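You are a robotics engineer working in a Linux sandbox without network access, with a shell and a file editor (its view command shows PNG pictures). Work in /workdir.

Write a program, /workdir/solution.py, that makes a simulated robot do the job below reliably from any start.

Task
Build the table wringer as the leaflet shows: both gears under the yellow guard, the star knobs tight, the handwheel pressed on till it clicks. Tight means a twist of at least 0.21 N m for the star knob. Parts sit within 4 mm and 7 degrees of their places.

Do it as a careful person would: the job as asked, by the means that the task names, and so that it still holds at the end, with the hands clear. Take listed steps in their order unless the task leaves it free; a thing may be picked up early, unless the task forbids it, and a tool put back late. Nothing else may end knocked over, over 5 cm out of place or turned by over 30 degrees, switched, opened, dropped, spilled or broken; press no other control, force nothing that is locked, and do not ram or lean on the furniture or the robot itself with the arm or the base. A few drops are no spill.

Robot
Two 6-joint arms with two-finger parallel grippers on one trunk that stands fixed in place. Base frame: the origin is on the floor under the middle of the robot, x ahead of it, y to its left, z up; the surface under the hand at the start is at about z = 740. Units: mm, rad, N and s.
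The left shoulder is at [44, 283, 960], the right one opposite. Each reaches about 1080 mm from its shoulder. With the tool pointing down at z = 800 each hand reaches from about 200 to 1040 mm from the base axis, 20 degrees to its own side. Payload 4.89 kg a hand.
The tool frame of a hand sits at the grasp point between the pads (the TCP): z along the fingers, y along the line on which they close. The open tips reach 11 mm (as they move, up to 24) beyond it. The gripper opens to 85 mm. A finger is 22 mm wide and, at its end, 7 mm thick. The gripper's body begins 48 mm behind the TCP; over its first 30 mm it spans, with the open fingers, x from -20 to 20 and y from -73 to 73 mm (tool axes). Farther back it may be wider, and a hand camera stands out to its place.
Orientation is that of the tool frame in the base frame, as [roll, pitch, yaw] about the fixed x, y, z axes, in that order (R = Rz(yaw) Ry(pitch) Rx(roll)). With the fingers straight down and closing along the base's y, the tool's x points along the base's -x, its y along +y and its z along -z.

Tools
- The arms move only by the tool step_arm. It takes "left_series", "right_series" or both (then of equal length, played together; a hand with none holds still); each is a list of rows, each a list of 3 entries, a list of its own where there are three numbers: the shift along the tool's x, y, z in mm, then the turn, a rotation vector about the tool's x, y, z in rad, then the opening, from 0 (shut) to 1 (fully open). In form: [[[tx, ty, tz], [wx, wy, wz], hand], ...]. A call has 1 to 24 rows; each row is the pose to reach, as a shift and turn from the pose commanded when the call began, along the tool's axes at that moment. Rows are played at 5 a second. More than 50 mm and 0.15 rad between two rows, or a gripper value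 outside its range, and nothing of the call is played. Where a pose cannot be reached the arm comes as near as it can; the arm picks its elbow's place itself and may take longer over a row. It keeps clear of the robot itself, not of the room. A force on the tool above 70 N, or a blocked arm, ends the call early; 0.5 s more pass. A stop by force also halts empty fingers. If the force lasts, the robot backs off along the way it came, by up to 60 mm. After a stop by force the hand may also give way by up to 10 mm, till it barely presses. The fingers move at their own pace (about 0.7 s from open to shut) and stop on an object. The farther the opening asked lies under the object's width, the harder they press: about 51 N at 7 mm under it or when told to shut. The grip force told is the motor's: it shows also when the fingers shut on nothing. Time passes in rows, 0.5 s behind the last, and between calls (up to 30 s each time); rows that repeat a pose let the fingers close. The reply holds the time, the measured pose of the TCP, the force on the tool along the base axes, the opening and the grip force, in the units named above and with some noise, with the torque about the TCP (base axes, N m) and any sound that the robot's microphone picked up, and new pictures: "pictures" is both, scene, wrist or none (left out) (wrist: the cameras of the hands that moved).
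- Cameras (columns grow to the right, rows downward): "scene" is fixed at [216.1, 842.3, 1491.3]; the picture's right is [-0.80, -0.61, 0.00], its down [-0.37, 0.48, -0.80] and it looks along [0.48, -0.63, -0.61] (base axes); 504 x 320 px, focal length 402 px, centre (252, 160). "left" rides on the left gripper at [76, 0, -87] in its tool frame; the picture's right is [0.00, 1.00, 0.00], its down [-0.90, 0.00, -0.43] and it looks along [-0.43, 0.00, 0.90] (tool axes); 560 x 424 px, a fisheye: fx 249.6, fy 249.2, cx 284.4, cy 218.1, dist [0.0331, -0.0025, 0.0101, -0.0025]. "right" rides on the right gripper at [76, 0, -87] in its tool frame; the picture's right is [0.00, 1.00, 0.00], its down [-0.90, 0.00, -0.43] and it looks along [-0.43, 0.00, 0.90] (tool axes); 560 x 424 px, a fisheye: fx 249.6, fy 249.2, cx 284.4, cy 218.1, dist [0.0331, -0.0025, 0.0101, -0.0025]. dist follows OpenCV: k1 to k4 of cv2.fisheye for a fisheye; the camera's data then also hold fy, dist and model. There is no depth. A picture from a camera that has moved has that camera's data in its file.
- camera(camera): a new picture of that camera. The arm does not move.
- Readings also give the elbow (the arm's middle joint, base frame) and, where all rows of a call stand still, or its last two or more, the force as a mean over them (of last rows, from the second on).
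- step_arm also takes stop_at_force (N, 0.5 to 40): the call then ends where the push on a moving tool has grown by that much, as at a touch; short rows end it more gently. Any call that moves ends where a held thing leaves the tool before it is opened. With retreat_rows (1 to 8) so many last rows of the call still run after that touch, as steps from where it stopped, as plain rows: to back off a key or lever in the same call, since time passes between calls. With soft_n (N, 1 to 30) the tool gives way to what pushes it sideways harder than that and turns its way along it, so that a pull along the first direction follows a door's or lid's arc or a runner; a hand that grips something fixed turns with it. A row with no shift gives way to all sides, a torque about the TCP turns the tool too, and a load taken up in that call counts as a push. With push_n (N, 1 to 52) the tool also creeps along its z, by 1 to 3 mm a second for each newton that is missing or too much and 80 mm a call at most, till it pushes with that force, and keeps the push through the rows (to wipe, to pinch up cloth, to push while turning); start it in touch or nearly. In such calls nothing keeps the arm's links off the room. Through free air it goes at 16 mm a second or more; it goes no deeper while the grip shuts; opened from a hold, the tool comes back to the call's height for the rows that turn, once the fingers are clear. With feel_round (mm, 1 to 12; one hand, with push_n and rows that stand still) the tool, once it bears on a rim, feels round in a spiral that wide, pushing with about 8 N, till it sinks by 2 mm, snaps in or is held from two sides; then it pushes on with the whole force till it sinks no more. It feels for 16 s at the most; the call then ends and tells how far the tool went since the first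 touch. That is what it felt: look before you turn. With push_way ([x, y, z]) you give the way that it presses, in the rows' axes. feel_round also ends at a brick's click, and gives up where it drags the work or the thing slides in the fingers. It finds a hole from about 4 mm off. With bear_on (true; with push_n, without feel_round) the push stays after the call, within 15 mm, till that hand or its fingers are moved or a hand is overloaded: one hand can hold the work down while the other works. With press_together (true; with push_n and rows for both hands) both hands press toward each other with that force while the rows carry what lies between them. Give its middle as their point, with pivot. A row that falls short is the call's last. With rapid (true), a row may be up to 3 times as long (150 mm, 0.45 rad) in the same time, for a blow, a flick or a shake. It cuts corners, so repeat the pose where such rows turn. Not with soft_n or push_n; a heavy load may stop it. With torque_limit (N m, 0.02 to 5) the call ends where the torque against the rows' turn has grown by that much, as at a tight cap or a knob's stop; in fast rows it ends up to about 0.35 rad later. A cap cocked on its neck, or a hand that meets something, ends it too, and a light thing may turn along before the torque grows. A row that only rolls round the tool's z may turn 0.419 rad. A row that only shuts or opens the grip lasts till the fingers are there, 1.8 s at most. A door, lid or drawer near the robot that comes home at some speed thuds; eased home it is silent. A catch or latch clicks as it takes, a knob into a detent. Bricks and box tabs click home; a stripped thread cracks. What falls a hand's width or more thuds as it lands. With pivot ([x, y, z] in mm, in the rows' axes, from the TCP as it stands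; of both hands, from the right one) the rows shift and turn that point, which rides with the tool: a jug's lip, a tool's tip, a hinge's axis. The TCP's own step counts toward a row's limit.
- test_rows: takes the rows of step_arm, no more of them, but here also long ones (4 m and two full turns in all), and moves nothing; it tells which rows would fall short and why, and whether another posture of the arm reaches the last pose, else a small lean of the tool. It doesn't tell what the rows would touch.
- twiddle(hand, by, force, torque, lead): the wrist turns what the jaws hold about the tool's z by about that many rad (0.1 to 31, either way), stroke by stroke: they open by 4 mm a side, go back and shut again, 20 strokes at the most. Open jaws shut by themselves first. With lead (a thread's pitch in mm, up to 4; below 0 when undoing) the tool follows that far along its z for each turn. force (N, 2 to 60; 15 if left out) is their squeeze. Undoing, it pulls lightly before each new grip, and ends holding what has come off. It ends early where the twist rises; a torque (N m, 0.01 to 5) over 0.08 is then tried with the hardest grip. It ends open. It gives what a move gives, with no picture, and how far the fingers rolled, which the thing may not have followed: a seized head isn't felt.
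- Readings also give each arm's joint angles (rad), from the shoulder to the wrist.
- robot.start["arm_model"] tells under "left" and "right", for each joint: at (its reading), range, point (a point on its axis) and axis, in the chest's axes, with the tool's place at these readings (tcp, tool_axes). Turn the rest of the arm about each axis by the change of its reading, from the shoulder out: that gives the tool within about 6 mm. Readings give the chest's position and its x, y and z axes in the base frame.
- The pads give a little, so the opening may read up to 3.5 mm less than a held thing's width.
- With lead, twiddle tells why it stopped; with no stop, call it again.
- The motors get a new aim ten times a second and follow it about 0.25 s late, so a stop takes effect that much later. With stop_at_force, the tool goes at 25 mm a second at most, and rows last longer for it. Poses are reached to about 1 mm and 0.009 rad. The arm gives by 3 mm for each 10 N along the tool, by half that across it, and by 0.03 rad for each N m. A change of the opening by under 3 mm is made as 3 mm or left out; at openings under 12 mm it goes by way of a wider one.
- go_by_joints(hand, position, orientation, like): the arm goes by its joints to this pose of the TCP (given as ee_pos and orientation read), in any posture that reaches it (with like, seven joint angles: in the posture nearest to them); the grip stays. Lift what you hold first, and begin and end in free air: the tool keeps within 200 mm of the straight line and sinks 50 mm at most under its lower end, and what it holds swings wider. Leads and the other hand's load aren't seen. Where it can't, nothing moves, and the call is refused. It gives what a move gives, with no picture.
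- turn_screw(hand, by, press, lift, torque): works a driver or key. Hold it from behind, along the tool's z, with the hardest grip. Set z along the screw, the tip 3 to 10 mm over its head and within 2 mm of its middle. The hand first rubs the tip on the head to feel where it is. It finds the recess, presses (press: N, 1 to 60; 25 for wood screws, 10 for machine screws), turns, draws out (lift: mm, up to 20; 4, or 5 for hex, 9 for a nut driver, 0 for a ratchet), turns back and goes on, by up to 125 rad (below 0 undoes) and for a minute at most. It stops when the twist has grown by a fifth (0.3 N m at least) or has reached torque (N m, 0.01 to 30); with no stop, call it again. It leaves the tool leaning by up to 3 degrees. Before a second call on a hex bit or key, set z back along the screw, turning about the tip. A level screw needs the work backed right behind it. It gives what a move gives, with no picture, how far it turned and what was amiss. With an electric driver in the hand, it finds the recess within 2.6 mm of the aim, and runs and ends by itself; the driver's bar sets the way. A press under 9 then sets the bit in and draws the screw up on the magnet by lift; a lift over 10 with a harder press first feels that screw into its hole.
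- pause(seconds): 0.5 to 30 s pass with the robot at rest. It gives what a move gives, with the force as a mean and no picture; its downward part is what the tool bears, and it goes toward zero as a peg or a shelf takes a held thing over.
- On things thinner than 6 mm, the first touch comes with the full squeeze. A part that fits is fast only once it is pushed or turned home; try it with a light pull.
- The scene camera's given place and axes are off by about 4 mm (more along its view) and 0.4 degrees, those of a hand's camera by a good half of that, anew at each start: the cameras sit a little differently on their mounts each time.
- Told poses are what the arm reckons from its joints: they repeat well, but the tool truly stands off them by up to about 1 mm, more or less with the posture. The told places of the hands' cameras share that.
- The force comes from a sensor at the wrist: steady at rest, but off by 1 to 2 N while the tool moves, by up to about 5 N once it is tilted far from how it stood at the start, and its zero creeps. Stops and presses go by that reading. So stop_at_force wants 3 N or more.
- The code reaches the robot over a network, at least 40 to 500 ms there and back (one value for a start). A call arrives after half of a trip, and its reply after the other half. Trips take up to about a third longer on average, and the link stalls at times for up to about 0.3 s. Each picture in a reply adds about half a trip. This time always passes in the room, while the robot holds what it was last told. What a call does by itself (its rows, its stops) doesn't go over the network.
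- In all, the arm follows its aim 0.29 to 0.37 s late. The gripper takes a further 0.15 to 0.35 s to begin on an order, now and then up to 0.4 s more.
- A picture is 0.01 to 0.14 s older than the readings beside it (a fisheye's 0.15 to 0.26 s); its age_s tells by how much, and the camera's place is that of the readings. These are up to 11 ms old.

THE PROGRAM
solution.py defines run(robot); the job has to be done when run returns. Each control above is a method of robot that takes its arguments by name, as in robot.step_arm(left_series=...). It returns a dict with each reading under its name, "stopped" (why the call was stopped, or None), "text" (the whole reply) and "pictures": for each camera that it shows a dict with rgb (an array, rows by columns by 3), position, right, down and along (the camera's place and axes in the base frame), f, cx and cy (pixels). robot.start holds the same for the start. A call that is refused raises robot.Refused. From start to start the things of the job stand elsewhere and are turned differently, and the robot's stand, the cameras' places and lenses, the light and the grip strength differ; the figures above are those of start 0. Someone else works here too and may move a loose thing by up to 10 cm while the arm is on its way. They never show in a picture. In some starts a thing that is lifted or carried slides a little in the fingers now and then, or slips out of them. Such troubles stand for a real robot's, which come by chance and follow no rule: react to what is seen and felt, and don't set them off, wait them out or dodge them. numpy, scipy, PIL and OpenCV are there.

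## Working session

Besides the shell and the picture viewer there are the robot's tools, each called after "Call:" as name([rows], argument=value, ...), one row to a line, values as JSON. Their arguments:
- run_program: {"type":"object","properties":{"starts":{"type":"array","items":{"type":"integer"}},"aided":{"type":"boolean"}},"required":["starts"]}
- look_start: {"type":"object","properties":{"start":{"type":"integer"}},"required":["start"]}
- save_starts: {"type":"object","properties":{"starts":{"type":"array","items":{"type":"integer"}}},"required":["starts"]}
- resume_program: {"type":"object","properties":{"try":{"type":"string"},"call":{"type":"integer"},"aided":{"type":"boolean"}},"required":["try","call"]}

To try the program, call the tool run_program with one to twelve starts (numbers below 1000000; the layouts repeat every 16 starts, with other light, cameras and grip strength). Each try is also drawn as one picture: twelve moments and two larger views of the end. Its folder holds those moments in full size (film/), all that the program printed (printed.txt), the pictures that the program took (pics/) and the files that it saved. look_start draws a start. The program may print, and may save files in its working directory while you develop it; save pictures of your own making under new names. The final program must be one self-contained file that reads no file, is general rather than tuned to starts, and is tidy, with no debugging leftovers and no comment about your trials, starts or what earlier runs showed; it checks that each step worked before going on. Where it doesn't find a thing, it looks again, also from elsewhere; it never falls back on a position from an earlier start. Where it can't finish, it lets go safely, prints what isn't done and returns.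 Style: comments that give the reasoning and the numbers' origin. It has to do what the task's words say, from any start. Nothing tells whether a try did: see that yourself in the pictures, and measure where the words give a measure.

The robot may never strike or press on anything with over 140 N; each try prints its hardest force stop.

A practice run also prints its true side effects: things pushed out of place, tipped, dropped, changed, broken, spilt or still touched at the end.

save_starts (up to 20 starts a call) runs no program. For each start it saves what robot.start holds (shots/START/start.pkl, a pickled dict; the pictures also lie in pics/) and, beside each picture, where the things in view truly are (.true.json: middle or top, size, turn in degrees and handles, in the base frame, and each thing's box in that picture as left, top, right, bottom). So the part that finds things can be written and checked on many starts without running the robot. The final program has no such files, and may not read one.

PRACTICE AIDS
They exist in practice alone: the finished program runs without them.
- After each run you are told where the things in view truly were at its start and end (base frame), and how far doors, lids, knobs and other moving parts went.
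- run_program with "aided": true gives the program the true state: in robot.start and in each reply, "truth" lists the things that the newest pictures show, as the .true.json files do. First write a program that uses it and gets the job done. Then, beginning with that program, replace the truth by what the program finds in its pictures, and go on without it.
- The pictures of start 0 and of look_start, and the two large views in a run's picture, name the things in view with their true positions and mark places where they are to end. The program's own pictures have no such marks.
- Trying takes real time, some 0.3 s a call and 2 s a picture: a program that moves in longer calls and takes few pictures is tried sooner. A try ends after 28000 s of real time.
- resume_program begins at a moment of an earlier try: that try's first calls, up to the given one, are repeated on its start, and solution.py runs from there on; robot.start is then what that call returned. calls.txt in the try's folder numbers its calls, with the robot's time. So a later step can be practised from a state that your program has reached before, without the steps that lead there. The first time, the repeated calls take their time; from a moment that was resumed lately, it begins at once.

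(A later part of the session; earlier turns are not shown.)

View /workdir/view/a.png

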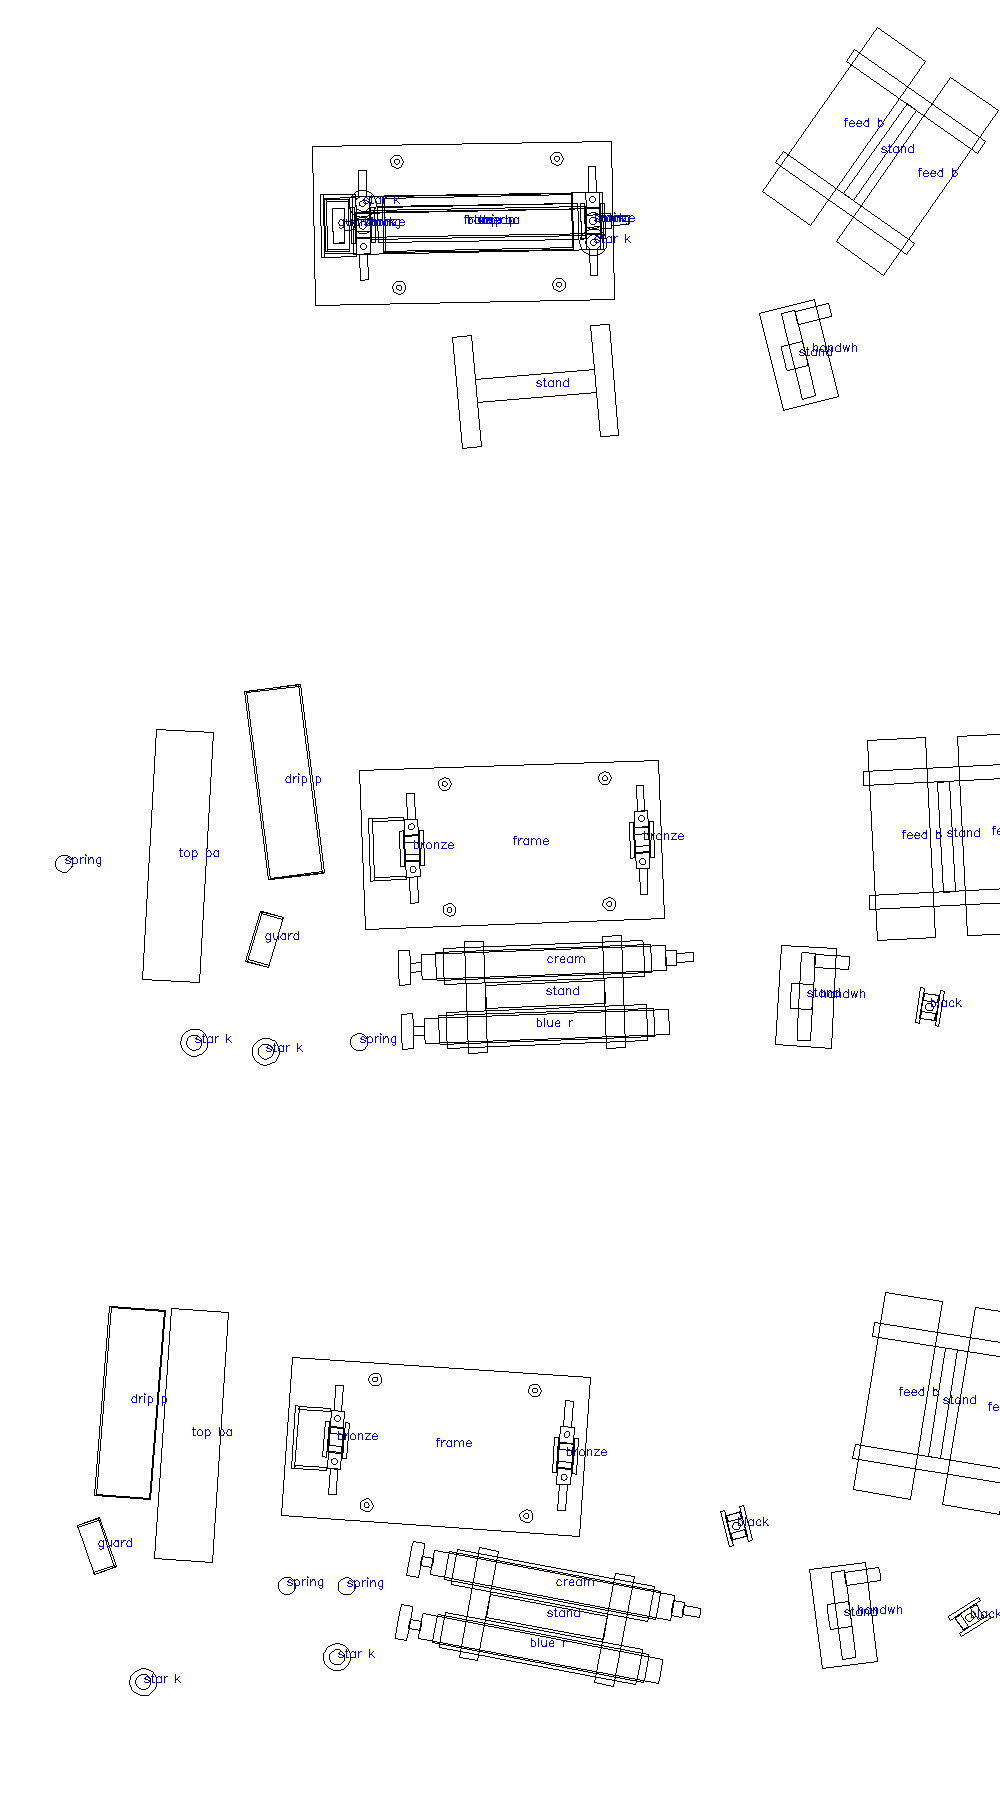

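```bash
cd /workdir/dev; ls; wc -l src/*.py; cat build.sh; cat src/10_base.py src/20_shapes.py
```

```text
build.sh
dbg.py
e.py
ed.py
eng.py
ex.py
fr.pkl
geo.py
lay.py
lib.py
mm.sh
mock.py
models.py
pf.py
sheet.py
show.py
show2.py
sm.sh
src
src_old
t.py
t_guard.py
tr.py
trace.txt
views.txt
views_survey13.txt
vw.py
wheels.pkl
x1.py
xlib.py
   94 src/10_base.py
  207 src/20_shapes.py
   43 src/30_hand.py
  211 src/40_view.py
  156 src/50_arm.py
  120 src/60_parts.py
   75 src/65_search.py
  201 src/70_room.py
  187 src/75_bench.py
   86 src/80_handling.py
  529 src/85_build.py
 1909 total
#!/bin/bash
# usage: build.sh [extra files...]  -> /workdir/solution.py and dev/lib.py
cd /workdir/dev; cat src/*.py > lib.py; cat src/*.py "$@" > ../solution.py; python -m py_compile ../solution.py && wc -l ../solution.py
"""Builds the table wringer in the order of its leaflet.

Every part has a small solid model.  The hand cameras find a part by its colour
and then fit the model's edges to the picture; the same models keep the arms
clear of things when grips and paths are chosen.  Lengths are mm, angles rad,
poses 4 x 4 matrices in the base frame.
"""
import collections
import functools
import itertools

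import cv2
import numpy as np
from scipy.spatial.transform import Rotation

TABLE = 740.0  # height of the table top, from the robot's description
X, Y, Z = np.eye(3)
DEG = np.pi / 180


class Trouble(Exception):
    """A step did not work; it may be tried again."""


# ---------------------------------------------------------------- poses

def shift(*way):
    """A pure shift, given as one vector or as three numbers."""
    pose = np.eye(4)
    pose[:3, 3] = np.ravel(way)
    return pose


def turn(vector):
    """A pure turn, given as a rotation vector."""
    pose = np.eye(4)
    pose[:3, :3] = cv2.Rodrigues(np.array(vector, float))[0]
    return pose


def inv(pose):
    return np.linalg.inv(pose)


def carry(pose, points):
    """Points given in the frame of a pose, in the frame round it."""
    return points @ pose[:3, :3].T + pose[:3, 3]


def carry_balls(poses, balls):
    """Balls (x, y, z, radius) that ride with a pose, or with each of several."""
    middles = balls[:, :3] @ np.swapaxes(poses[..., :3, :3], -1, -2) + poses[..., None, :3, 3]
    return np.concatenate([middles, np.broadcast_to(balls[:, 3:], (*middles.shape[:-1], 1))], -1)


def twist(pose):
    """A pose as six numbers: its shift and its rotation vector."""
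    return np.r_[pose[:3, 3], Rotation.from_matrix(pose[:3, :3]).as_rotvec()]


def untwist(six):
    return shift(six[:3]) @ turn(six[3:])


def about(point, pose):
    """The motion `pose`, with its turn taken about a point."""
    return shift(point) @ pose @ shift(-np.asarray(point))


def on_table(x, y, yaw, height=0.0):
    return shift(x, y, TABLE + height) @ turn(yaw * Z)


def yaw_of(pose):
    return np.arctan2(pose[1, 0], pose[0, 0])


def norm(vectors):
    return np.linalg.norm(vectors, axis=-1)


def unit(vector):
    return np.asarray(vector) / norm(vector)


def between(start, end, step=20.0, angle=0.1, count=None):
    """Poses along the straight way from one pose to another, the first left out."""
    way = twist(inv(start) @ end)
    count = count or int(max(1, np.ceil(norm(way[:3]) / step), np.ceil(norm(way[3:]) / angle)))
    return np.array([start @ untwist(way * (i + 1) / count) for i in range(count)])


DOWN = turn(np.pi * Y)  # the tool pointing down, its camera toward the robot


# ---------------------------------------------------------------- solid models

class Prism:
    """An outline drawn out along an axis.

    A solid one must be convex; it hides what lies behind it and is an obstacle.
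    The others only add lines to look for: all edges ("lines") or those of one
    end ("low", "high"), as for the mouth of a hole.
    """

    def __init__(self, outline, low, high, axis="z", role="solid"):
        outline = np.array(outline, float)
        after = np.roll(outline, -1, 0)
        if np.sum(outline[:, 0] * after[:, 1] - outline[:, 1] * after[:, 0]) < 0:
            outline = outline[::-1]
        n = len(outline)
        corners = np.vstack([np.c_[outline, np.full(n, end)] for end in (low, high)])
        sides = np.roll(outline, -1, 0) - outline
        normals = np.c_[sides[:, 1], -sides[:, 0], np.zeros(n)] / norm(sides)[:, None]
        self.offsets = np.r_[np.sum(normals * corners[:n], 1), -low, high]
        order = [0, 1, 2] if axis == "z" else [2, 0, 1]
        self.corners = corners[:, order]
        self.normals = np.vstack([normals, -Z, Z])[:, order]
        self.role = role
        self.edges = []  # two corners and the two faces that meet there
        for i in range(n):
            j = (i + 1) % n
            if role == "low":
                self.edges.append((i, j, n, n))
            elif role == "high":
                self.edges.append((n + i, n + j, n + 1, n + 1))
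            else:
                self.edges += [(i, j, i, n), (n + i, n + j, i, n + 1), (j, n + j, i, j)]


def box(xs, ys, zs):
    return Prism([(xs[0], ys[0]), (xs[1], ys[0]), (xs[1], ys[1]), (xs[0], ys[1])], *zs)


def span(half, middle=0.0):
    return middle - half, middle + half


def rod(radius, ends, at=(0, 0), axis="z", role="solid"):
    n = 16 if radius < 7 else 32
    angles = np.arange(n) * 2 * np.pi / n
    return Prism(np.c_[np.cos(angles), np.sin(angles)] * radius + at, *ends, axis, role)


class Shape:
    """A set of prisms, with points along the edges that a camera can see."""

    def __init__(self, prisms, step=2.0):
        self.solids = [p for p in prisms if p.role == "solid"]
        self.boxes = np.array([(p.corners.min(0), p.corners.max(0)) for p in self.solids])
        self.low, self.high = self.boxes[:, 0].min(0), self.boxes[:, 1].max(0)
        self.middle, self.size = (self.low + self.high) / 2, self.high - self.low
        rows = []
        for prism in prisms:
            for i, j, a, b in prism.edges:
                way = prism.corners[j] - prism.corners[i]
                count = max(1, round(norm(way) / step))
                rows += [(prism.corners[i] + way * (k + 0.5) / count, way / norm(way),
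                          prism.normals[a], prism.normals[b],
                          [prism.role != "solid"] * 3) for k in range(count)]
        points, along, first, second, drawn = np.array(rows, float).transpose(1, 0, 2)
        crease = (np.sum(first * second, 1) < 0.85) | np.all(first == second, 1)
        # Where prisms join, an edge lies buried (solid all round it) or in a flat face (half).
        across = np.cross(along, first)
        solid = sum(self.holds(points + 0.3 * (np.cos(a) * first + np.sin(a) * across)).astype(int)
                    for a in (np.arange(8) + 0.5) * np.pi / 4)
        real = (drawn[:, 0] > 0) | ((solid < 8) & ~(crease & (solid == 4)))
        self.points, self.along, self.first, self.second, self.crease = (
            a[real] for a in (points, along, first, second, crease))

    def holds(self, points):
        return np.any([np.all(points @ p.normals.T < p.offsets, 1) for p in self.solids], 0)

    def hides(self, points, eye):
        """Which of the sight lines from the eye to the points pass through a solid."""
        hidden = np.zeros(len(points), bool)
        for prism in self.solids:
            inner = prism.offsets - 0.15  # so that a solid does not hide its own surface
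            a, b = points @ prism.normals.T - inner, prism.normals @ eye - inner
            cut = a / np.where(a == b, 1e-9, a - b)
            enters = np.where((a > 0) & (b <= 0), cut, 0).max(1)
            leaves = np.where((a <= 0) & (b > 0), cut, 1).min(1)
            hidden |= ~np.any((a > 0) & (b > 0), 1) & (enters < leaves)
        return hidden

    def outline(self, eye):
        """Indices of the edge points seen from the eye: creases and the rims of round faces."""
        sight = eye - self.points
        a, b = np.sum(sight * self.first, 1) > 0, np.sum(sight * self.second, 1) > 0
        seen = np.flatnonzero(np.where(self.crease, a | b, a != b))
        return seen[~self.hides(self.points[seen], eye)]

    def balls(self):
        """Balls (x, y, z, radius) that together cover the shape's bounding box."""
        counts = np.ceil(self.size / 20).astype(int)
        cell = self.size / counts
        middles = self.low + (np.array(list(np.ndindex(*counts))) + 0.5) * cell
        return np.c_[middles, np.full(len(middles), norm(cell) / 2)]


# The sizes below were measured on the parts by fitting such models to close pictures.
# The frame's origin is on the table midway between the posts; +x is the handwheel's end.
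BOTH = (-1, 1)
POST_X, POST_WIDTH, POST_TOP = 115.0, 13.6, 150.0
STUD_Y, STUD_TOP = 21.4, 175.0
LEG_X, LEG_Y, LEG_TOP = 80.0, 63.0, 74.0
BASE_TOP, SILL = 14.0, 36.0


def frame_shape():
    prisms = [box((-164.5, 134.5), span(79.3), (0, BASE_TOP)),
              box((-157.5, -154.1), span(31.3), (BASE_TOP, 45.4))]  # the pocket's end wall
    for s in BOTH:
        x = s * POST_X
        prisms += [box(span(POST_WIDTH / 2, x), span(13.2), (BASE_TOP, SILL)),
                   box((-154.1, -122.3), span(1.7, s * 29.6), (BASE_TOP, 45.4))]
        for t in BOTH:
            threaded = s != t
            prisms += [box(span(POST_WIDTH / 2, x), span(7.8, t * 21), (BASE_TOP, POST_TOP - 0.5)),
                       rod(3, (POST_TOP - 0.5, STUD_TOP if threaded else 165.5), (x, t * STUD_Y)),
                       Prism([(t * 28.8, BASE_TOP), (t * 54.7, BASE_TOP), (t * 28.8, 59)],
                             *span(3.9, x), "x"),  # gusset
                       rod(6.4, (BASE_TOP, LEG_TOP), (s * LEG_X, t * LEG_Y)),
                       rod(2.45, (LEG_TOP, 85), (s * LEG_X, t * LEG_Y))]
    return Shape(prisms)


def bronze_shape():
    prisms = [box(span(8), span(12.3), (0, 12)), box(span(7), span(12.3), (12, 16))]
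    for s in BOTH:
        prisms += [box(span(2, s * 10), span(17.7), (0, 12)),
                   Prism([(s * 12.3, 16), (s * 6, 16), (s * 12.3, 20)], *span(7), "x")]
    return Shape(prisms, 1.0)


def black_shape():
    prisms = [box(span(8), span(12.4), (6, 19)), rod(3.9, (19, 28.5))]
    for s in BOTH:
        prisms += [box(span(2, s * 10), span(17.7), (8, 19)),
                   Prism([(s * 12.4, 6), (s * 6, 6), (s * 12.4, 0)], *span(7), "x")]
    return Shape(prisms, 1.0)


def spring_shape():
    return Shape([rod(8.5, (0, 19.5)), rod(4.5, (0, 19.5), role="high")], 1.0)


def knob_shape():
    """Six lobes over a boss."""
    angles = np.arange(48) * np.pi / 24
    radii = 15.3 + 1.6 * np.cos(6 * angles)
    core = rod(13.5, (6.5, 18.6))
    core.edges = []
    return Shape([Prism(np.c_[np.cos(angles), np.sin(angles)] * radii[:, None], 6.5, 18.7, role="lines"),
                  core, rod(7.5, (0, 6.5)), rod(3.2, (0, 18.7), role="high")], 1.0)


def roller_shape(shaft):
    """Along x, about its axis: body, collars, journals, neck, gear, and the wheel's shaft."""
    steps = [(18, span(100)), (14.3, span(107.3)), (12.4, span(122)), (4.5, (-133.5, -122)),
             (17.4, (-145, -133.5))] + [(7.5, (122, 133)), (4.3, (133, 150))] * shaft
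    return Shape([rod(radius, ends, axis="x") for radius, ends in steps])


def guard_shape():
    """Open below and toward +x."""
    return Shape([box((-12, -10), span(26), (0, 87)), box(span(12), span(26), (87, 89))]
                 + [box((-10, 12), span(1, s * 25), (0, 87)) for s in BOTH])


def pan_shape():
    return Shape([box(span(95), span(28), (0, 1.5))]
                 + [box(span(95), span(0.75, s * 27.25), (1.5, 16)) for s in BOTH]
                 + [box(span(0.75, s * 94.25), span(26.5), (1.5, 16)) for s in BOTH])


def plate_shape(length, width, height, holes):
    return Shape([box(span(length / 2), span(width / 2), (0, height))]
                 + [rod(3.5, (0, height), at, role=end) for at in holes for end in ("low", "high")])


def wheel_shape():
    """About its axis x; the hub stands out toward -x, the handle toward +x."""
    disc = rod(44, span(6.6), axis="x")
    disc.edges = []
    return Shape([rod(44.4, span(6.7), axis="x", role="lines"), disc,
                  rod(35, span(6.7), axis="x", role="low"),
                  rod(35, span(6.7), axis="x", role="high"),
                  rod(12.5, (-14.9, 6.4), axis="x"),
                  rod(5.8, (-14.9, 6.4), axis="x", role="low"),
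                  rod(6.5, (6.6, 41), (36, -2), axis="x")])


# The stands: two ribbed rails under the rollers, two battens under the boards, a grooved block.
ROLLER_REST = Shape([box(span(9.5, s * 69), span(55.7), (0, 13.5)) for s in BOTH]
                    + [box(span(59.5), span(11.5), (0, 4))])
BOARD_REST = Shape([box(span(7, s * 62), span(80), (0, 12)) for s in BOTH]
                   + [box(span(55), span(6), (0, 8))])
WHEEL_REST = Shape([box(span(28), span(50), (0, 24))])
```

```bash
cd /workdir/dev; cat src/30_hand.py src/40_view.py
```

```text
# ---------------------------------------------------------------- the hand's own shape

FULL_OPENING = 85.0
CAMERA_AT = np.array([76.0, 0.0, -87.0])  # in the tool frame, from the robot's description


def tip_reach(opening):
    """How far the tips stand beyond the TCP: the pads swing on 57 mm links (11 to 24 mm)."""
    return np.sqrt(57.15 ** 2 - (opening / 2 - 5.1) ** 2) - 32.4


def finger_links(opening):
    """The links of the +y finger: both ends (y, z), half thickness and half width along x.

    Measured in pictures that one hand took of the other.
    """
    y, z = opening / 2, tip_reach(opening)
    openings = [0, 24, 60, 85]
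    outer = (np.interp(opening, openings, [55, 60, 63, 65]),
             np.interp(opening, openings, [-63, -71, -80, -87]))
    return [((y + 6.3, z - 6.3), (y + 6.3, z - 38), 6.3, 11),
            ((y + 7.5, z - 45), (13, -78), 7, 19.5),
            ((y + 7.5, z - 45), (y + 25, z - 50), 7, 14),
            ((y + 25, z - 50), outer, 7.5, 14),
            (outer, (33, -85), 8, 8)]


@functools.lru_cache(None)
def hand_balls(opening):
    """Balls (x, y, z, radius) in the tool frame that cover fingers, body and camera."""
    balls = []
    for a, b, radius, width in finger_links(opening):
        count = int(norm(np.subtract(a, b)) / 13) + 2
        for (y, z), s, t in itertools.product(np.linspace(a, b, count), BOTH, BOTH):
            balls.append((s * (width - radius), t * y, z, radius))
    for s, t in itertools.product(BOTH, BOTH):
        balls += [(s * 9, t * 11, -59, 11), (s * 7, t * 28, -84, 14),  # palm
                  (s * 16, t * 16, -116, 17), (-45, s * 6, -101 + t * 9, 13)]  # body, clamp
    balls += [(80, s * 6, -101, 20) for s in BOTH] + [(52, 0, -118, 13)]  # camera on its arm
    balls += [(0, 0, z, 41) for z in range(-140, -280, -27)]
    return np.unique(np.array(balls, float), axis=0)


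# ---------------------------------------------------------------- pictures

# Ranges of hue (degrees), saturation and brightness, as the parts look beside the grey table.
COLOURS = {"green": ((95, 180), (0.15, 1), (0, 1.3)),
           "blue": ((195, 230), (0.4, 1), (0.2, 3)),
           "red": ((-20, 18), (0.4, 1), (0.15, 3)),
           "bronze": ((20, 55), (0.45, 1), (0.2, 3)),
           "yellow": ((39, 60), (0.55, 1), (0.45, 3)),
           "wood": ((20, 45), (0.33, 0.72), (0.55, 3)),
           "cream": ((20, 100), (0.045, 0.25), (0.95, 3)),
           "black": ((-60, 300), (0, 1), (0, 0.65))}


class View:
    """One picture of a hand's fisheye camera, with what is needed to measure in it."""

    def __init__(self, picture, arm):
        self.arm, self.rgb = arm, np.asarray(picture["rgb"])
        self.told = np.eye(4)
        u, _, v = np.linalg.svd(np.array([picture[k] for k in ("right", "down", "along")]).T)
        self.told[:3, :3], self.told[:3, 3] = u @ v, picture["position"]
        self.tool, self.opening = arm.pose, arm.opening
        self.focal = np.array([picture["f"], picture["fy"]])
        self.centre = np.array([picture["cx"], picture["cy"]])
        self.bend = np.r_[np.array(picture["dist"])[::-1], 1]
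        self.smooth = cv2.GaussianBlur(self.rgb.astype(np.float32), (0, 0), 0.7)

    @property
    def pose(self):
        return self.told @ self.arm.mount

    @property
    def eye(self):
        return self.pose[:3, 3]

    def pixels(self, points):
        seen = carry(inv(self.pose), points)
        off = norm(seen[..., :2]) + 1e-9
        angle = np.minimum(np.arctan2(off, seen[..., 2]), 1.5)  # the lens ends well before
        bent = angle * np.polyval(self.bend, angle ** 2)
        return self.centre + self.focal * seen[..., :2] * (bent / off)[..., None]

    def clear(self):
        """Mask of the pixels that show the room: inside the lens circle and off the fingers."""
        mask = np.zeros(self.rgb.shape[:2], np.uint8)
        cv2.circle(mask, tuple(self.centre.astype(int).tolist()), int(self.focal[0] * 1.1), 1, -1)
        mask[:4] = mask[-4:] = mask[:, :4] = mask[:, -4:] = 0
        palm = ((0, -60), (0, -90), 14, 20)
        for (a, b, radius, width), s in itertools.product(
                finger_links(self.opening) + [palm, ((15, -62), (30, -90), 13, 20)], BOTH):
            ends = np.linspace(a, b, 4)
            for pair in zip(ends, ends[1:]):
                corners = np.array([(i * width, s * (y + j * radius), z + k * radius)
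                                    for y, z in pair for i in BOTH for j in BOTH for k in BOTH])
                hull = cv2.convexHull(self.pixels(carry(self.tool, corners)).astype(np.int32))
                cv2.fillConvexPoly(mask, hull, 0)
        return cv2.erode(mask, np.ones((5, 5), np.uint8)).astype(np.float32)

    def shows(self, points):
        return sample(self.clear, self.pixels(points)) > 0.99

    def tones(self):
        """Hue, saturation and brightness of each pixel, taking the table round it as white."""
        def terms(pixels):  # lamps and lens shade the table smoothly
            u, v = np.moveaxis((pixels - self.centre) / self.focal, -1, 0)
            return np.stack([np.ones_like(u), u, v, u * u, u * v, v * v], -1)
        ground = ground_grid(TABLE, 15.0)[7:-7, 12:-12].reshape(-1, 3)
        pixels = self.pixels(ground[self.shows(ground)])
        logs = np.log(sample(self.smooth, pixels) + 1)
        white = np.median(logs, 0)
        for share in (60, 70, 70):  # most of what lies there is bare table
            miss = norm(logs - white)
            bare = miss <= np.percentile(miss, share)
            factors = np.linalg.lstsq(terms(pixels[bare]), logs[bare], rcond=None)[0]
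            white = terms(pixels) @ factors
        everywhere = np.indices(self.rgb.shape[1::-1]).T
        white = np.exp(np.clip(terms(everywhere) @ factors, white.min(0), white.max(0)))
        tones = cv2.cvtColor((self.smooth / white).astype(np.float32), cv2.COLOR_RGB2HSV)
        tones[..., 0] = (tones[..., 0] + 60) % 360 - 60  # so that red is one range
        return tones

    def coloured(self, colour):
        """Mask of the pixels of a colour.  Steel mirrors the table; its rims show as thin lines."""
        if colour == "steel":
            bright, patch = np.log(self.tones[..., 2] + 0.05), np.ones((5, 5), np.uint8)
            lines = (cv2.morphologyEx(bright, cv2.MORPH_CLOSE, patch)
                     - cv2.morphologyEx(bright, cv2.MORPH_OPEN, patch))
            return (cv2.blur(lines, (3, 3)) > 0.07) & (self.tones[..., 1] < 0.25)
        low, high = np.array(COLOURS[colour]).T
        return np.all((self.tones >= low) & (self.tones <= high), 2)

    def covered(self, things):
        """Mask of the pixels that known things take up."""
        mask = np.zeros(self.rgb.shape[:2], np.uint8)
        for thing in things:
            for prism in thing.shape.solids:
                corners = carry(thing.pose, prism.corners)
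                # The lens bends long edges, so points along them go into the hull too.
                points = [np.linspace(corners, np.roll(corners, k, 0), 5) for k in (1, len(corners) // 2)]
                hull = cv2.convexHull(self.pixels(np.reshape(points, (-1, 3))).round().astype(np.int32))
                cv2.fillConvexPoly(mask, hull, 1)
        return cv2.dilate(mask, np.ones((5, 5), np.uint8)) > 0

    def edges_near(self, pixels, normals, reach):
        """Offset along each normal of the likeliest edge within reach, and its contrast."""
        steps = np.arange(-reach - 1, reach + 1.01, 0.5)
        lines = pixels[:, None] + steps[None, :, None] * normals[:, None]
        aside = (normals[:, ::-1] * [1, -1])[:, None]
        colours = sum(sample(self.smooth, lines + k * aside, cv2.INTER_CUBIC) for k in (-1, 0, 1))
        change = (colours[:, 2:] - colours[:, :-2]) / 3
        grey = change.mean(2, keepdims=True)
        # A change of hue counts more than one of brightness, which shadows make too.
        contrast = np.sqrt(grey[..., 0] ** 2 + 3 * np.sum((change - grey) ** 2, 2))
        before, at, after = contrast[:, :-2], contrast[:, 1:-1], contrast[:, 2:]
        steps = steps[2:-2]
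        merit = (np.sqrt(np.minimum(at, 40)) * np.exp(-0.85 * (steps / reach) ** 2)
                 * ((at >= after) & (at > before)))
        best = np.arange(len(pixels)), merit.argmax(1)
        before, at, after = before[best], at[best], after[best]
        fine = np.clip((before - after) / np.minimum(before - 2 * at + after, -1e-6), -1, 1)
        return steps[best[1]] + fine / 4, at * (merit[best] > 0)


def ground_grid(height, step):
    """Points on a level plane over the part of the table that the arms can reach."""
    x, y = np.meshgrid(np.arange(540, 1160, step), np.arange(-780, 780, step), indexing="ij")
    return np.dstack([x, y, np.full(x.shape, height)])


def sample(image, pixels, how=cv2.INTER_LINEAR):
    """The image's values at an array of pixel places; zero outside it."""
    if not pixels.size:
        return np.zeros(pixels.shape[:-1] + image.shape[2:], np.float32)
    places = pixels.reshape(len(pixels), -1, 2).astype(np.float32)
    return cv2.remap(image, places, None, how).reshape(pixels.shape[:-1] + image.shape[2:])


def visible_edges(shape, pose, view, screens):
    """Indices of a shape's edge points that a view shows; screens are things that may hide them."""
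    seen = shape.outline(carry(inv(pose), view.eye))
    points = carry(pose, shape.points[seen])
    keep = view.shows(points) & (points[:, 2] > TABLE + 0.5)  # shadows blur a foot's edge
    for thing in screens:
        back = inv(thing.pose)
        keep[keep] = ~thing.shape.hides(carry(back, points[keep]), carry(back, view.eye))
    return seen[keep]


def edge_offsets(shape, pose, view, seen, reach):
    """For edge points: place, pixels to the picture's edge, weight, and pixels per mm of shift."""
    points = carry(pose, shape.points[seen])
    pixels = view.pixels(points)
    slopes = (view.pixels(points[:, None] + 0.1 * np.eye(3)) - pixels[:, None]) / 0.1
    along = np.einsum("ni,nij->nj", shape.along[seen] @ pose[:3, :3].T, slopes)
    length = norm(along) + 1e-9
    normals = along[:, ::-1] * [1, -1] / length[:, None]
    offsets, contrast = view.edges_near(pixels, normals, reach)
    # Faint edges count less, and so do points that crowd into the same pixel.
    share = np.minimum(1, length)
    return (points, offsets, share, np.clip((contrast - 2) / 15, 0, 1),
            np.einsum("nij,nj->ni", slopes, normals))


def fit(shape, pose, views, doubt, reaches=(6, 4, 2.5, 1.5), screens=(), axes=None, mount=False):
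    """Moves a shape till its edges lie on those of the pictures.

    `doubt` is how far off the pose may be: three shifts and three turns, along and about
    `axes` (else the base's axes through the shape).  With `mount`, the place of the
    camera on the hand is fitted too.  Gives the pose and the share of edges found.
    """
    if axes is None:
        axes = shift(carry(pose, shape.middle))
    mount_doubt = [2.5] * 3 + [0.005] * 3  # from the robot's description
    scale = np.r_[doubt, mount_doubt] if mount else np.array(doubt, float)
    moved, found = np.zeros(len(scale)), 0.0
    if mount:
        moved[6:] = twist(views[0].arm.mount) / scale[6:]
    start = inv(axes) @ pose
    for number, reach in enumerate(reaches):
        if number % 2 == 0:
            seen = [visible_edges(shape, pose, view, screens) for view in views]
        rows = []
        for view, indices in zip(views, seen):
            if len(indices) < 5:
                continue
            points, offsets, share, weight, pull = edge_offsets(shape, pose, view, indices, reach)
            columns = []
            for frame, sign in [(axes, 1), (view.pose, -1)][:1 + mount]:
                local = sign * pull @ frame[:3, :3]
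                columns += [local, np.cross(carry(inv(frame), points), local)]
            rows.append(np.column_stack([offsets, share, weight] + columns))
        if not rows:
            return pose, 0.0
        rows = np.vstack(rows)
        offsets, share, weight, slopes = rows[:, 0], rows[:, 1], rows[:, 2], rows[:, 3:] * scale
        step = np.zeros(len(scale))
        for _ in range(8):  # least squares, with less and less say for edges that do not fit
            miss = offsets - slopes @ step
            weighted = slopes.T * (0.5 * share * weight / (1 + (4 * miss / reach) ** 2))
            step = np.linalg.solve(weighted @ slopes + np.eye(len(scale)),
                                   weighted @ offsets - moved)
        moved += step
        pose = axes @ untwist(moved[:6] * scale[:6]) @ start
        if mount:
            views[0].arm.mount = untwist(moved[6:] * scale[6:])
        found = np.average(np.sqrt(weight) * (np.abs(miss) < 1), weights=share + 1e-9)
    return pose, found
```

```bash
cd /workdir/dev; cat src/50_arm.py src/60_parts.py
```

```text
# ---------------------------------------------------------------- one arm

class Arm:
    """Readings, kinematics and plain moves of one arm."""

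    def __init__(self, robot, side):
        self.robot, self.side = robot, side
        self.mount = np.eye(4)  # correction to the camera's told place
        self.load, self.in_hand = None, None  # the part held, and its pose in the tool frame
        self.asked = FULL_OPENING  # the opening that goes with every row
        self.clicks = 0  # how many were heard during this arm's moves
        self.read(robot.start)
        model = robot.start["arm_model"][side]
        points, axes = np.array(model["point"]), np.array(model["axis"])
        self.ranges = np.delete(model["range"], 2, 0)  # the third joint is a fixed one
        self.foot = robot.start["chest position"] + points[0] @ robot.start["chest axes"]
        self.sense = np.sign(axes[0, 2])  # the two arms mirror each other
        flat = points - np.outer(points @ axes[1], axes[1])
        self.upper, self.fore = norm(flat[3] - flat[1]), norm(flat[4] - flat[3])
        self.wrist = (points[6] - points[5]) @ axes[5] * -self.sense
        self.hand = (model["tcp"] - points[5]) @ np.array(model["tool_axes"][2])
        self.aside = (points[6] - points[0]) @ axes[1]

    def read(self, reply):
        self.stopped = reply.get("stopped")
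        self.clicks += any(sound in str(reply.get("heard")) for sound in ("snap", "click"))
        self.pose = shift(reply[self.side + "_ee_pos"])
        self.pose[:3, :3] = Rotation.from_euler("xyz", reply[self.side + "_orientation"]).as_matrix()
        self.force = np.array(reply[self.side + "_contact_force"])
        self.moment = np.array(reply[self.side + "_moment"])
        self.opening = float(np.clip(reply[self.side + "_opening"], 0, FULL_OPENING))
        self.squeeze = reply[self.side + "_gripper_force"]
        if self.load:
            self.load.pose = self.pose @ self.in_hand

    # The shoulder turns an upright plane in which upper arm, forearm and the first wrist
    # link move; the hand stands off that plane by `aside`.  So the joints have a closed form.

    def joints(self, poses):
        """Joint angles for tool poses, elbow up; NaN where the arm cannot take a pose."""
        across, along = poses[..., :3, 0], poses[..., :3, 2]
        centre = poses[..., :3, 3] - self.hand * along - self.foot
        with np.errstate(invalid="ignore"):
            heading = (np.arctan2(centre[..., 1], centre[..., 0])
                       - np.arcsin(self.aside / norm(centre[..., :2])))
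            ahead, left = plane_axes(heading)
            pitch = np.arctan2(-np.sum(along * ahead, -1), -along[..., 2])
            link = ahead * np.cos(pitch)[..., None] - Z * np.sin(pitch)[..., None]
            end = centre - self.wrist * link
            out, up = np.sum(end * ahead, -1), end[..., 2]
            elbow = np.arccos((out ** 2 + up ** 2 - self.upper ** 2 - self.fore ** 2)
                              / (2 * self.upper * self.fore))
            lift = np.arctan2(out, up) - np.arctan2(self.fore * np.sin(elbow),
                                                    self.upper + self.fore * np.cos(elbow))
            lean = np.arcsin(np.sum(along * left, -1))
            roll = np.arctan2(np.sum(across * np.cross(link, along), -1), -np.sum(across * link, -1))
            joints = np.stack([self.sense * heading, lift, elbow, lift + elbow - pitch,
                               np.pi / 2 - self.sense * lean, self.sense * roll], -1)
            # A lean of 90 degrees lines up two wrist joints, where the arm cannot steer.
            good = (np.all((joints > self.ranges[:, 0] + 0.05) & (joints < self.ranges[:, 1] - 0.05), -1)
                    & (np.abs(lean) < 76 * DEG))
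        return np.where(good[..., None], joints, np.nan)

    def skeleton(self, joints):
        """Tool poses for rows of joint angles, and balls that cover the forearm and wrist."""
        q = joints.T[..., None]
        ahead, left = plane_axes(self.sense * joints[:, 0])
        pitch, lean, roll = q[1] + q[2] - q[3], self.sense * (np.pi / 2 - q[4]), self.sense * q[5]
        elbow = self.foot + self.upper * (np.sin(q[1]) * ahead + np.cos(q[1]) * Z)
        end = elbow + self.fore * (np.sin(q[1] + q[2]) * ahead + np.cos(q[1] + q[2]) * Z)
        link = ahead * np.cos(pitch) - Z * np.sin(pitch)
        along = (-Z * np.cos(pitch) - ahead * np.sin(pitch)) * np.cos(lean) + left * np.sin(lean)
        across = -link * np.cos(roll) + np.cross(link, along) * np.sin(roll)
        corner = end + self.aside * left
        centre = corner + self.wrist * link
        poses = np.tile(np.eye(4), (len(joints), 1, 1))
        poses[:, :3] = np.stack([across, np.cross(along, across), along,
                                 centre + self.hand * along], -1)
        outward = -np.sign(self.aside) * left
        middles = np.concatenate([np.linspace(elbow, end, 10), np.linspace(end + 22 * outward, corner, 5),
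                                  np.linspace(corner - 22 * link, centre, 4)]).transpose(1, 0, 2)
        return poses, np.dstack([middles, np.full(middles.shape[:2], 46.0)])  # the links' radius

    def balls(self, joints, opening, loaded=False):
        """Balls over arm and hand, and over what it holds if `loaded`, for rows of joint angles."""
        poses, links = self.skeleton(joints)
        riders = hand_balls(round(opening))
        if loaded and self.load:
            riders = np.vstack([riders, carry_balls(self.in_hand, self.load.shape.balls)])
        return np.concatenate([carry_balls(poses, riders), links], 1)

    def strain(self, poses):
        """How awkward poses are for the arm: 0 is easy, 1 poor, infinity out of reach."""
        joints = self.joints(poses)
        elbow, lean, roll = joints[..., 2], joints[..., 4] - np.pi / 2, joints[..., 5]
        strain = (np.maximum(0, (0.7 - elbow) / 0.4) ** 2  # a straight elbow leaves no room to adjust
                  + np.maximum(0, np.abs(lean) / 0.5 - 1) ** 2 / 2 + (roll / np.pi) ** 4)
        return np.where((elbow > 0.25) & (np.abs(roll) < 2.95), strain, np.inf)

    def behind(self, tool):
        """From where the empty hand comes to a grip: 65 mm back along its fingers, if in reach."""
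        for distance in (65, 50, 35):
            pose = tool @ shift(-Z * distance)
            if self.joints(pose)[2] > 0.3:
                break
        return pose

    def rows(self, poses, origin=None):
        """Rows for step_arm.  Counting them from the measured pose makes up for the arm's sag."""
        back = inv(self.pose if origin is None else origin)
        return [[six[:3].tolist(), six[3:].tolist(), self.asked / FULL_OPENING]
                for six in (twist(back @ pose) for pose in poses)]

    def play(self, poses, **options):
        """Runs through poses, a row each; says whether the last was reached."""
        return play_together([self], [poses], **options)

    def line(self, pose, step=20.0, **options):
        return self.play(between(self.pose, pose, step), **options)

    def push(self, way, force, rows=5, **options):
        """Presses along a direction in the room, following whatever gives."""
        self.play([self.pose] * rows, push_n=force, push_way=(way @ self.pose[:3, :3]).tolist(), **options)

    def grip(self, opening):
        self.asked = float(np.clip(opening, 0, FULL_OPENING))
        self.play([self.pose])

    def holds(self):
        """Whether something keeps the fingers from the opening asked."""
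        return self.opening > self.asked + 2.5 and self.squeeze > 10

    def look(self):
        return View(self.robot.camera(camera=self.side)["pictures"][self.side], self)


def play_together(arms, ways, origin=None, **options):
    """Runs arms through equally many poses each; says whether the last was reached."""
    for first in range(0, len(ways[0]), 20):  # 20 rows stay under a half turn
        series = {arm.side + "_series": arm.rows(way[first:first + 20], origin) for arm, way in zip(arms, ways)}
        reply = arms[0].robot.step_arm(**series, **options)
        for arm in arms:
            arm.read(reply)
            if arm.load and not arm.holds():
                raise Trouble(f"the {arm.load.kind.name} slipped out of the hand")
        if reply["stopped"] or any("out of reach" in key for key in reply):
            return False
    return True


def plane_axes(heading):
    """The level directions along and to the left of a heading."""
    cos, sin, zero = np.cos(heading), np.sin(heading), np.zeros_like(heading)
    return np.stack([cos, sin, zero], -1), np.stack([-sin, cos, zero], -1)


# ---------------------------------------------------------------- the parts

PLAY = 11.0  # by so much the fingers open beyond a part's width


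class Grip:
    """A way to hold a part: the tool's pose in the part's frame, and what speaks against it."""

    def __init__(self, pose, width, cost, fits, skew):
        self.pose, self.width, self.cost = pose, width, cost
        self.fits = fits  # whether the part can go into the frame like this
        self.skew = skew  # the closing pads turn the part on the table by this much
        self.opening = width + PLAY + 30 * abs(np.sin(skew))


def grips(closing, middle, width, floor, leans=range(-60, 61, 10), cost=0.0, fits=True, skew=0.0):
    """Grips from above on two parallel faces, leaning about the line on which the pads close.

    Such a lean leaves the pads flat on the faces, and adds up to 170 mm of reach.
    The tips go up to 11 mm past `middle`, but no corner of theirs below `floor`.
    """
    found = []
    for lean, side in itertools.product(np.array(leans) * DEG, BOTH):
        along = carry(turn(lean * closing), -Z)
        past = min(11, (middle[2] - floor - 11 * abs(np.sin(lean))) / np.cos(lean))
        pose = shift(middle + along * (past - tip_reach(width)))
        pose[:3, :3] = np.c_[np.cross(side * closing, along), side * closing, along]
        found.append(Grip(pose, width, cost + (lean / (45 * DEG)) ** 2, fits, skew))
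    return found


def block_grips(height, floor):
    """A block goes in held by its flanges; the other grips only fetch it from awkward places."""
    middle, steep = (0, 0, height), [s * lean for s in BOTH for lean in (35, 42, 48, 54)]
    found = grips(X, middle, 24, floor) + grips(Y, middle, 35.4, 2.5, cost=0.5, fits=False)
    for skew in (-25, -13, 13, 25):
        for closing, width in (X, 24), (Y, 35.4):
            found += grips(closing, middle, width, 2.5, steep, 1 + abs(skew) / 25, False, skew * DEG)
    return found


class Kind:
    """What all parts of one sort share."""

    def __init__(self, name, shape, colour, count, holds, level, order=1, axis=Z, rest=0.0, mark=None):
        self.name, self.shape, self.colour, self.count = name, shape, colour, count
        self.holds = holds
        self.level = level  # height over its origin of the outline that shows best from above
        self.rest = rest  # height of its origin over the table as it is laid out
        self.mark = mark  # a point and its colour, which tell one end from the other
        self.period = 2 * np.pi / (min(order, 6) if axis is Z else 1)  # of its look from above
        self.copies = np.array([turn(axis * 2 * np.pi * i / order) for i in range(order)])


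KNOB_WIDTH = 31.5  # as the fingers read it, however they meet the lobes
ROUND = 24  # a round part is tried in steps of 15 degrees
FRAME = Kind("frame", frame_shape(), "green", 1, [], 12)
BRONZE = Kind("bronze block", bronze_shape(), "bronze", 2, block_grips(7, 2.5), 11, 2)
PAN = Kind("drip pan", pan_shape(), "steel", 1,
           [grip for x in range(-60, 61, 20) for grip in grips(Y, (x, 0, 10), 56, 3, cost=abs(x) / 50)], 12, 2)
CREAM, BLUE = (Kind(colour + " roller", roller_shape(colour == "cream"), colour, 1,
                    [grip for x in (0, -25, 25) for grip in grips(Y, (x, 0, 0), 36, -9, [0], abs(x) / 20)],
                    0, 2 * ROUND, X, 25.5, ((-139, 0, 0), "bronze"))
               for colour in ("cream", "blue"))
BLACK = Kind("black block", black_shape(), "black", 2, block_grips(14, 8.5), 15, 2)
SPRING = Kind("spring", spring_shape(), "red", 2, grips(Y, (0, 0, 12), 17, 4), 12, ROUND)
GUARD = Kind("guard", guard_shape(), "yellow", 1,
             grips(Y, (-2, 0, 77), 52, 55)
             + [grip for y in (-17, 17) for grip in grips(X, (0, y, 75), 24, 55, cost=1, fits=False)],
             88)
BAR = Kind("top bar", plate_shape(250.5, 57.5, 12, [(s * POST_X, t * STUD_Y) for s in BOTH for t in BOTH]),
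           "green", 1,
           [grip for x in (0, -20, 20) for grip in grips(Y, (x, 0, 7), 57.5, 2.5, cost=abs(x) / 25)], 10, 2)
KNOB = Kind("star knob", knob_shape(), "black", 2,  # the less the hand leans, the truer it feels the twist
            [grip for lean in range(-30, 31, 10) for grip in grips(Y, (0, 0, 12.5), KNOB_WIDTH, 4, [lean], abs(lean) / 20)]
            + grips(Y, (0, 0, 12.5), KNOB_WIDTH, 4, fits=False), 14, ROUND)
BOARD = Kind("feed board", plate_shape(200, 58, 8, [(s * LEG_X, 0) for s in BOTH]), "wood", 2,
             grips(Y, (0, 0, 4), 58, -0.5), 7, 2, rest=12.0)
WHEEL = Kind("handwheel", wheel_shape(), "red", 1,  # by its rim, at the top or beside it
             [Grip(turn(angle * DEG * X) @ grip.pose, grip.width, abs(angle) / 40, True, 0)
              for angle in range(-40, 41, 20) for grip in grips(X, (0, 0, 36), 13.4, 25, [0])],
             0, rest=53.0, mark=((28, 36, -2), "black"))


class Thing:
    """Something that stands in the room."""

    def __init__(self, shape, pose):
        self.shape, self.pose = shape, pose

    @property
    def middle(self):
        return carry(self.pose, self.shape.middle)

    @property
    def balls(self):
        return carry_balls(self.pose, self.shape.balls)

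    def gaps(self, balls):
        """Distance from each ball to the boxes round this thing's solids."""
        middles = carry(inv(self.pose), balls[..., :3])
        gaps = box_distance(middles, self.shape.low, self.shape.high) - balls[..., 3]
        near = gaps < ROOMY
        boxes = self.shape.boxes
        gaps[near] = box_distance(middles[near][:, None], boxes[:, 0], boxes[:, 1]).min(1) - balls[near][:, 3]
        return gaps


class Part(Thing):
    def __init__(self, kind, pose):
        super().__init__(kind.shape, pose)
        self.kind = kind
        self.taken_from = pose  # where it last stood by itself
        self.seat = None  # its pose in the frame, once it is built in


def box_distance(points, low, high):
    return norm(np.maximum(0, np.maximum(low - points, points - high)))
```

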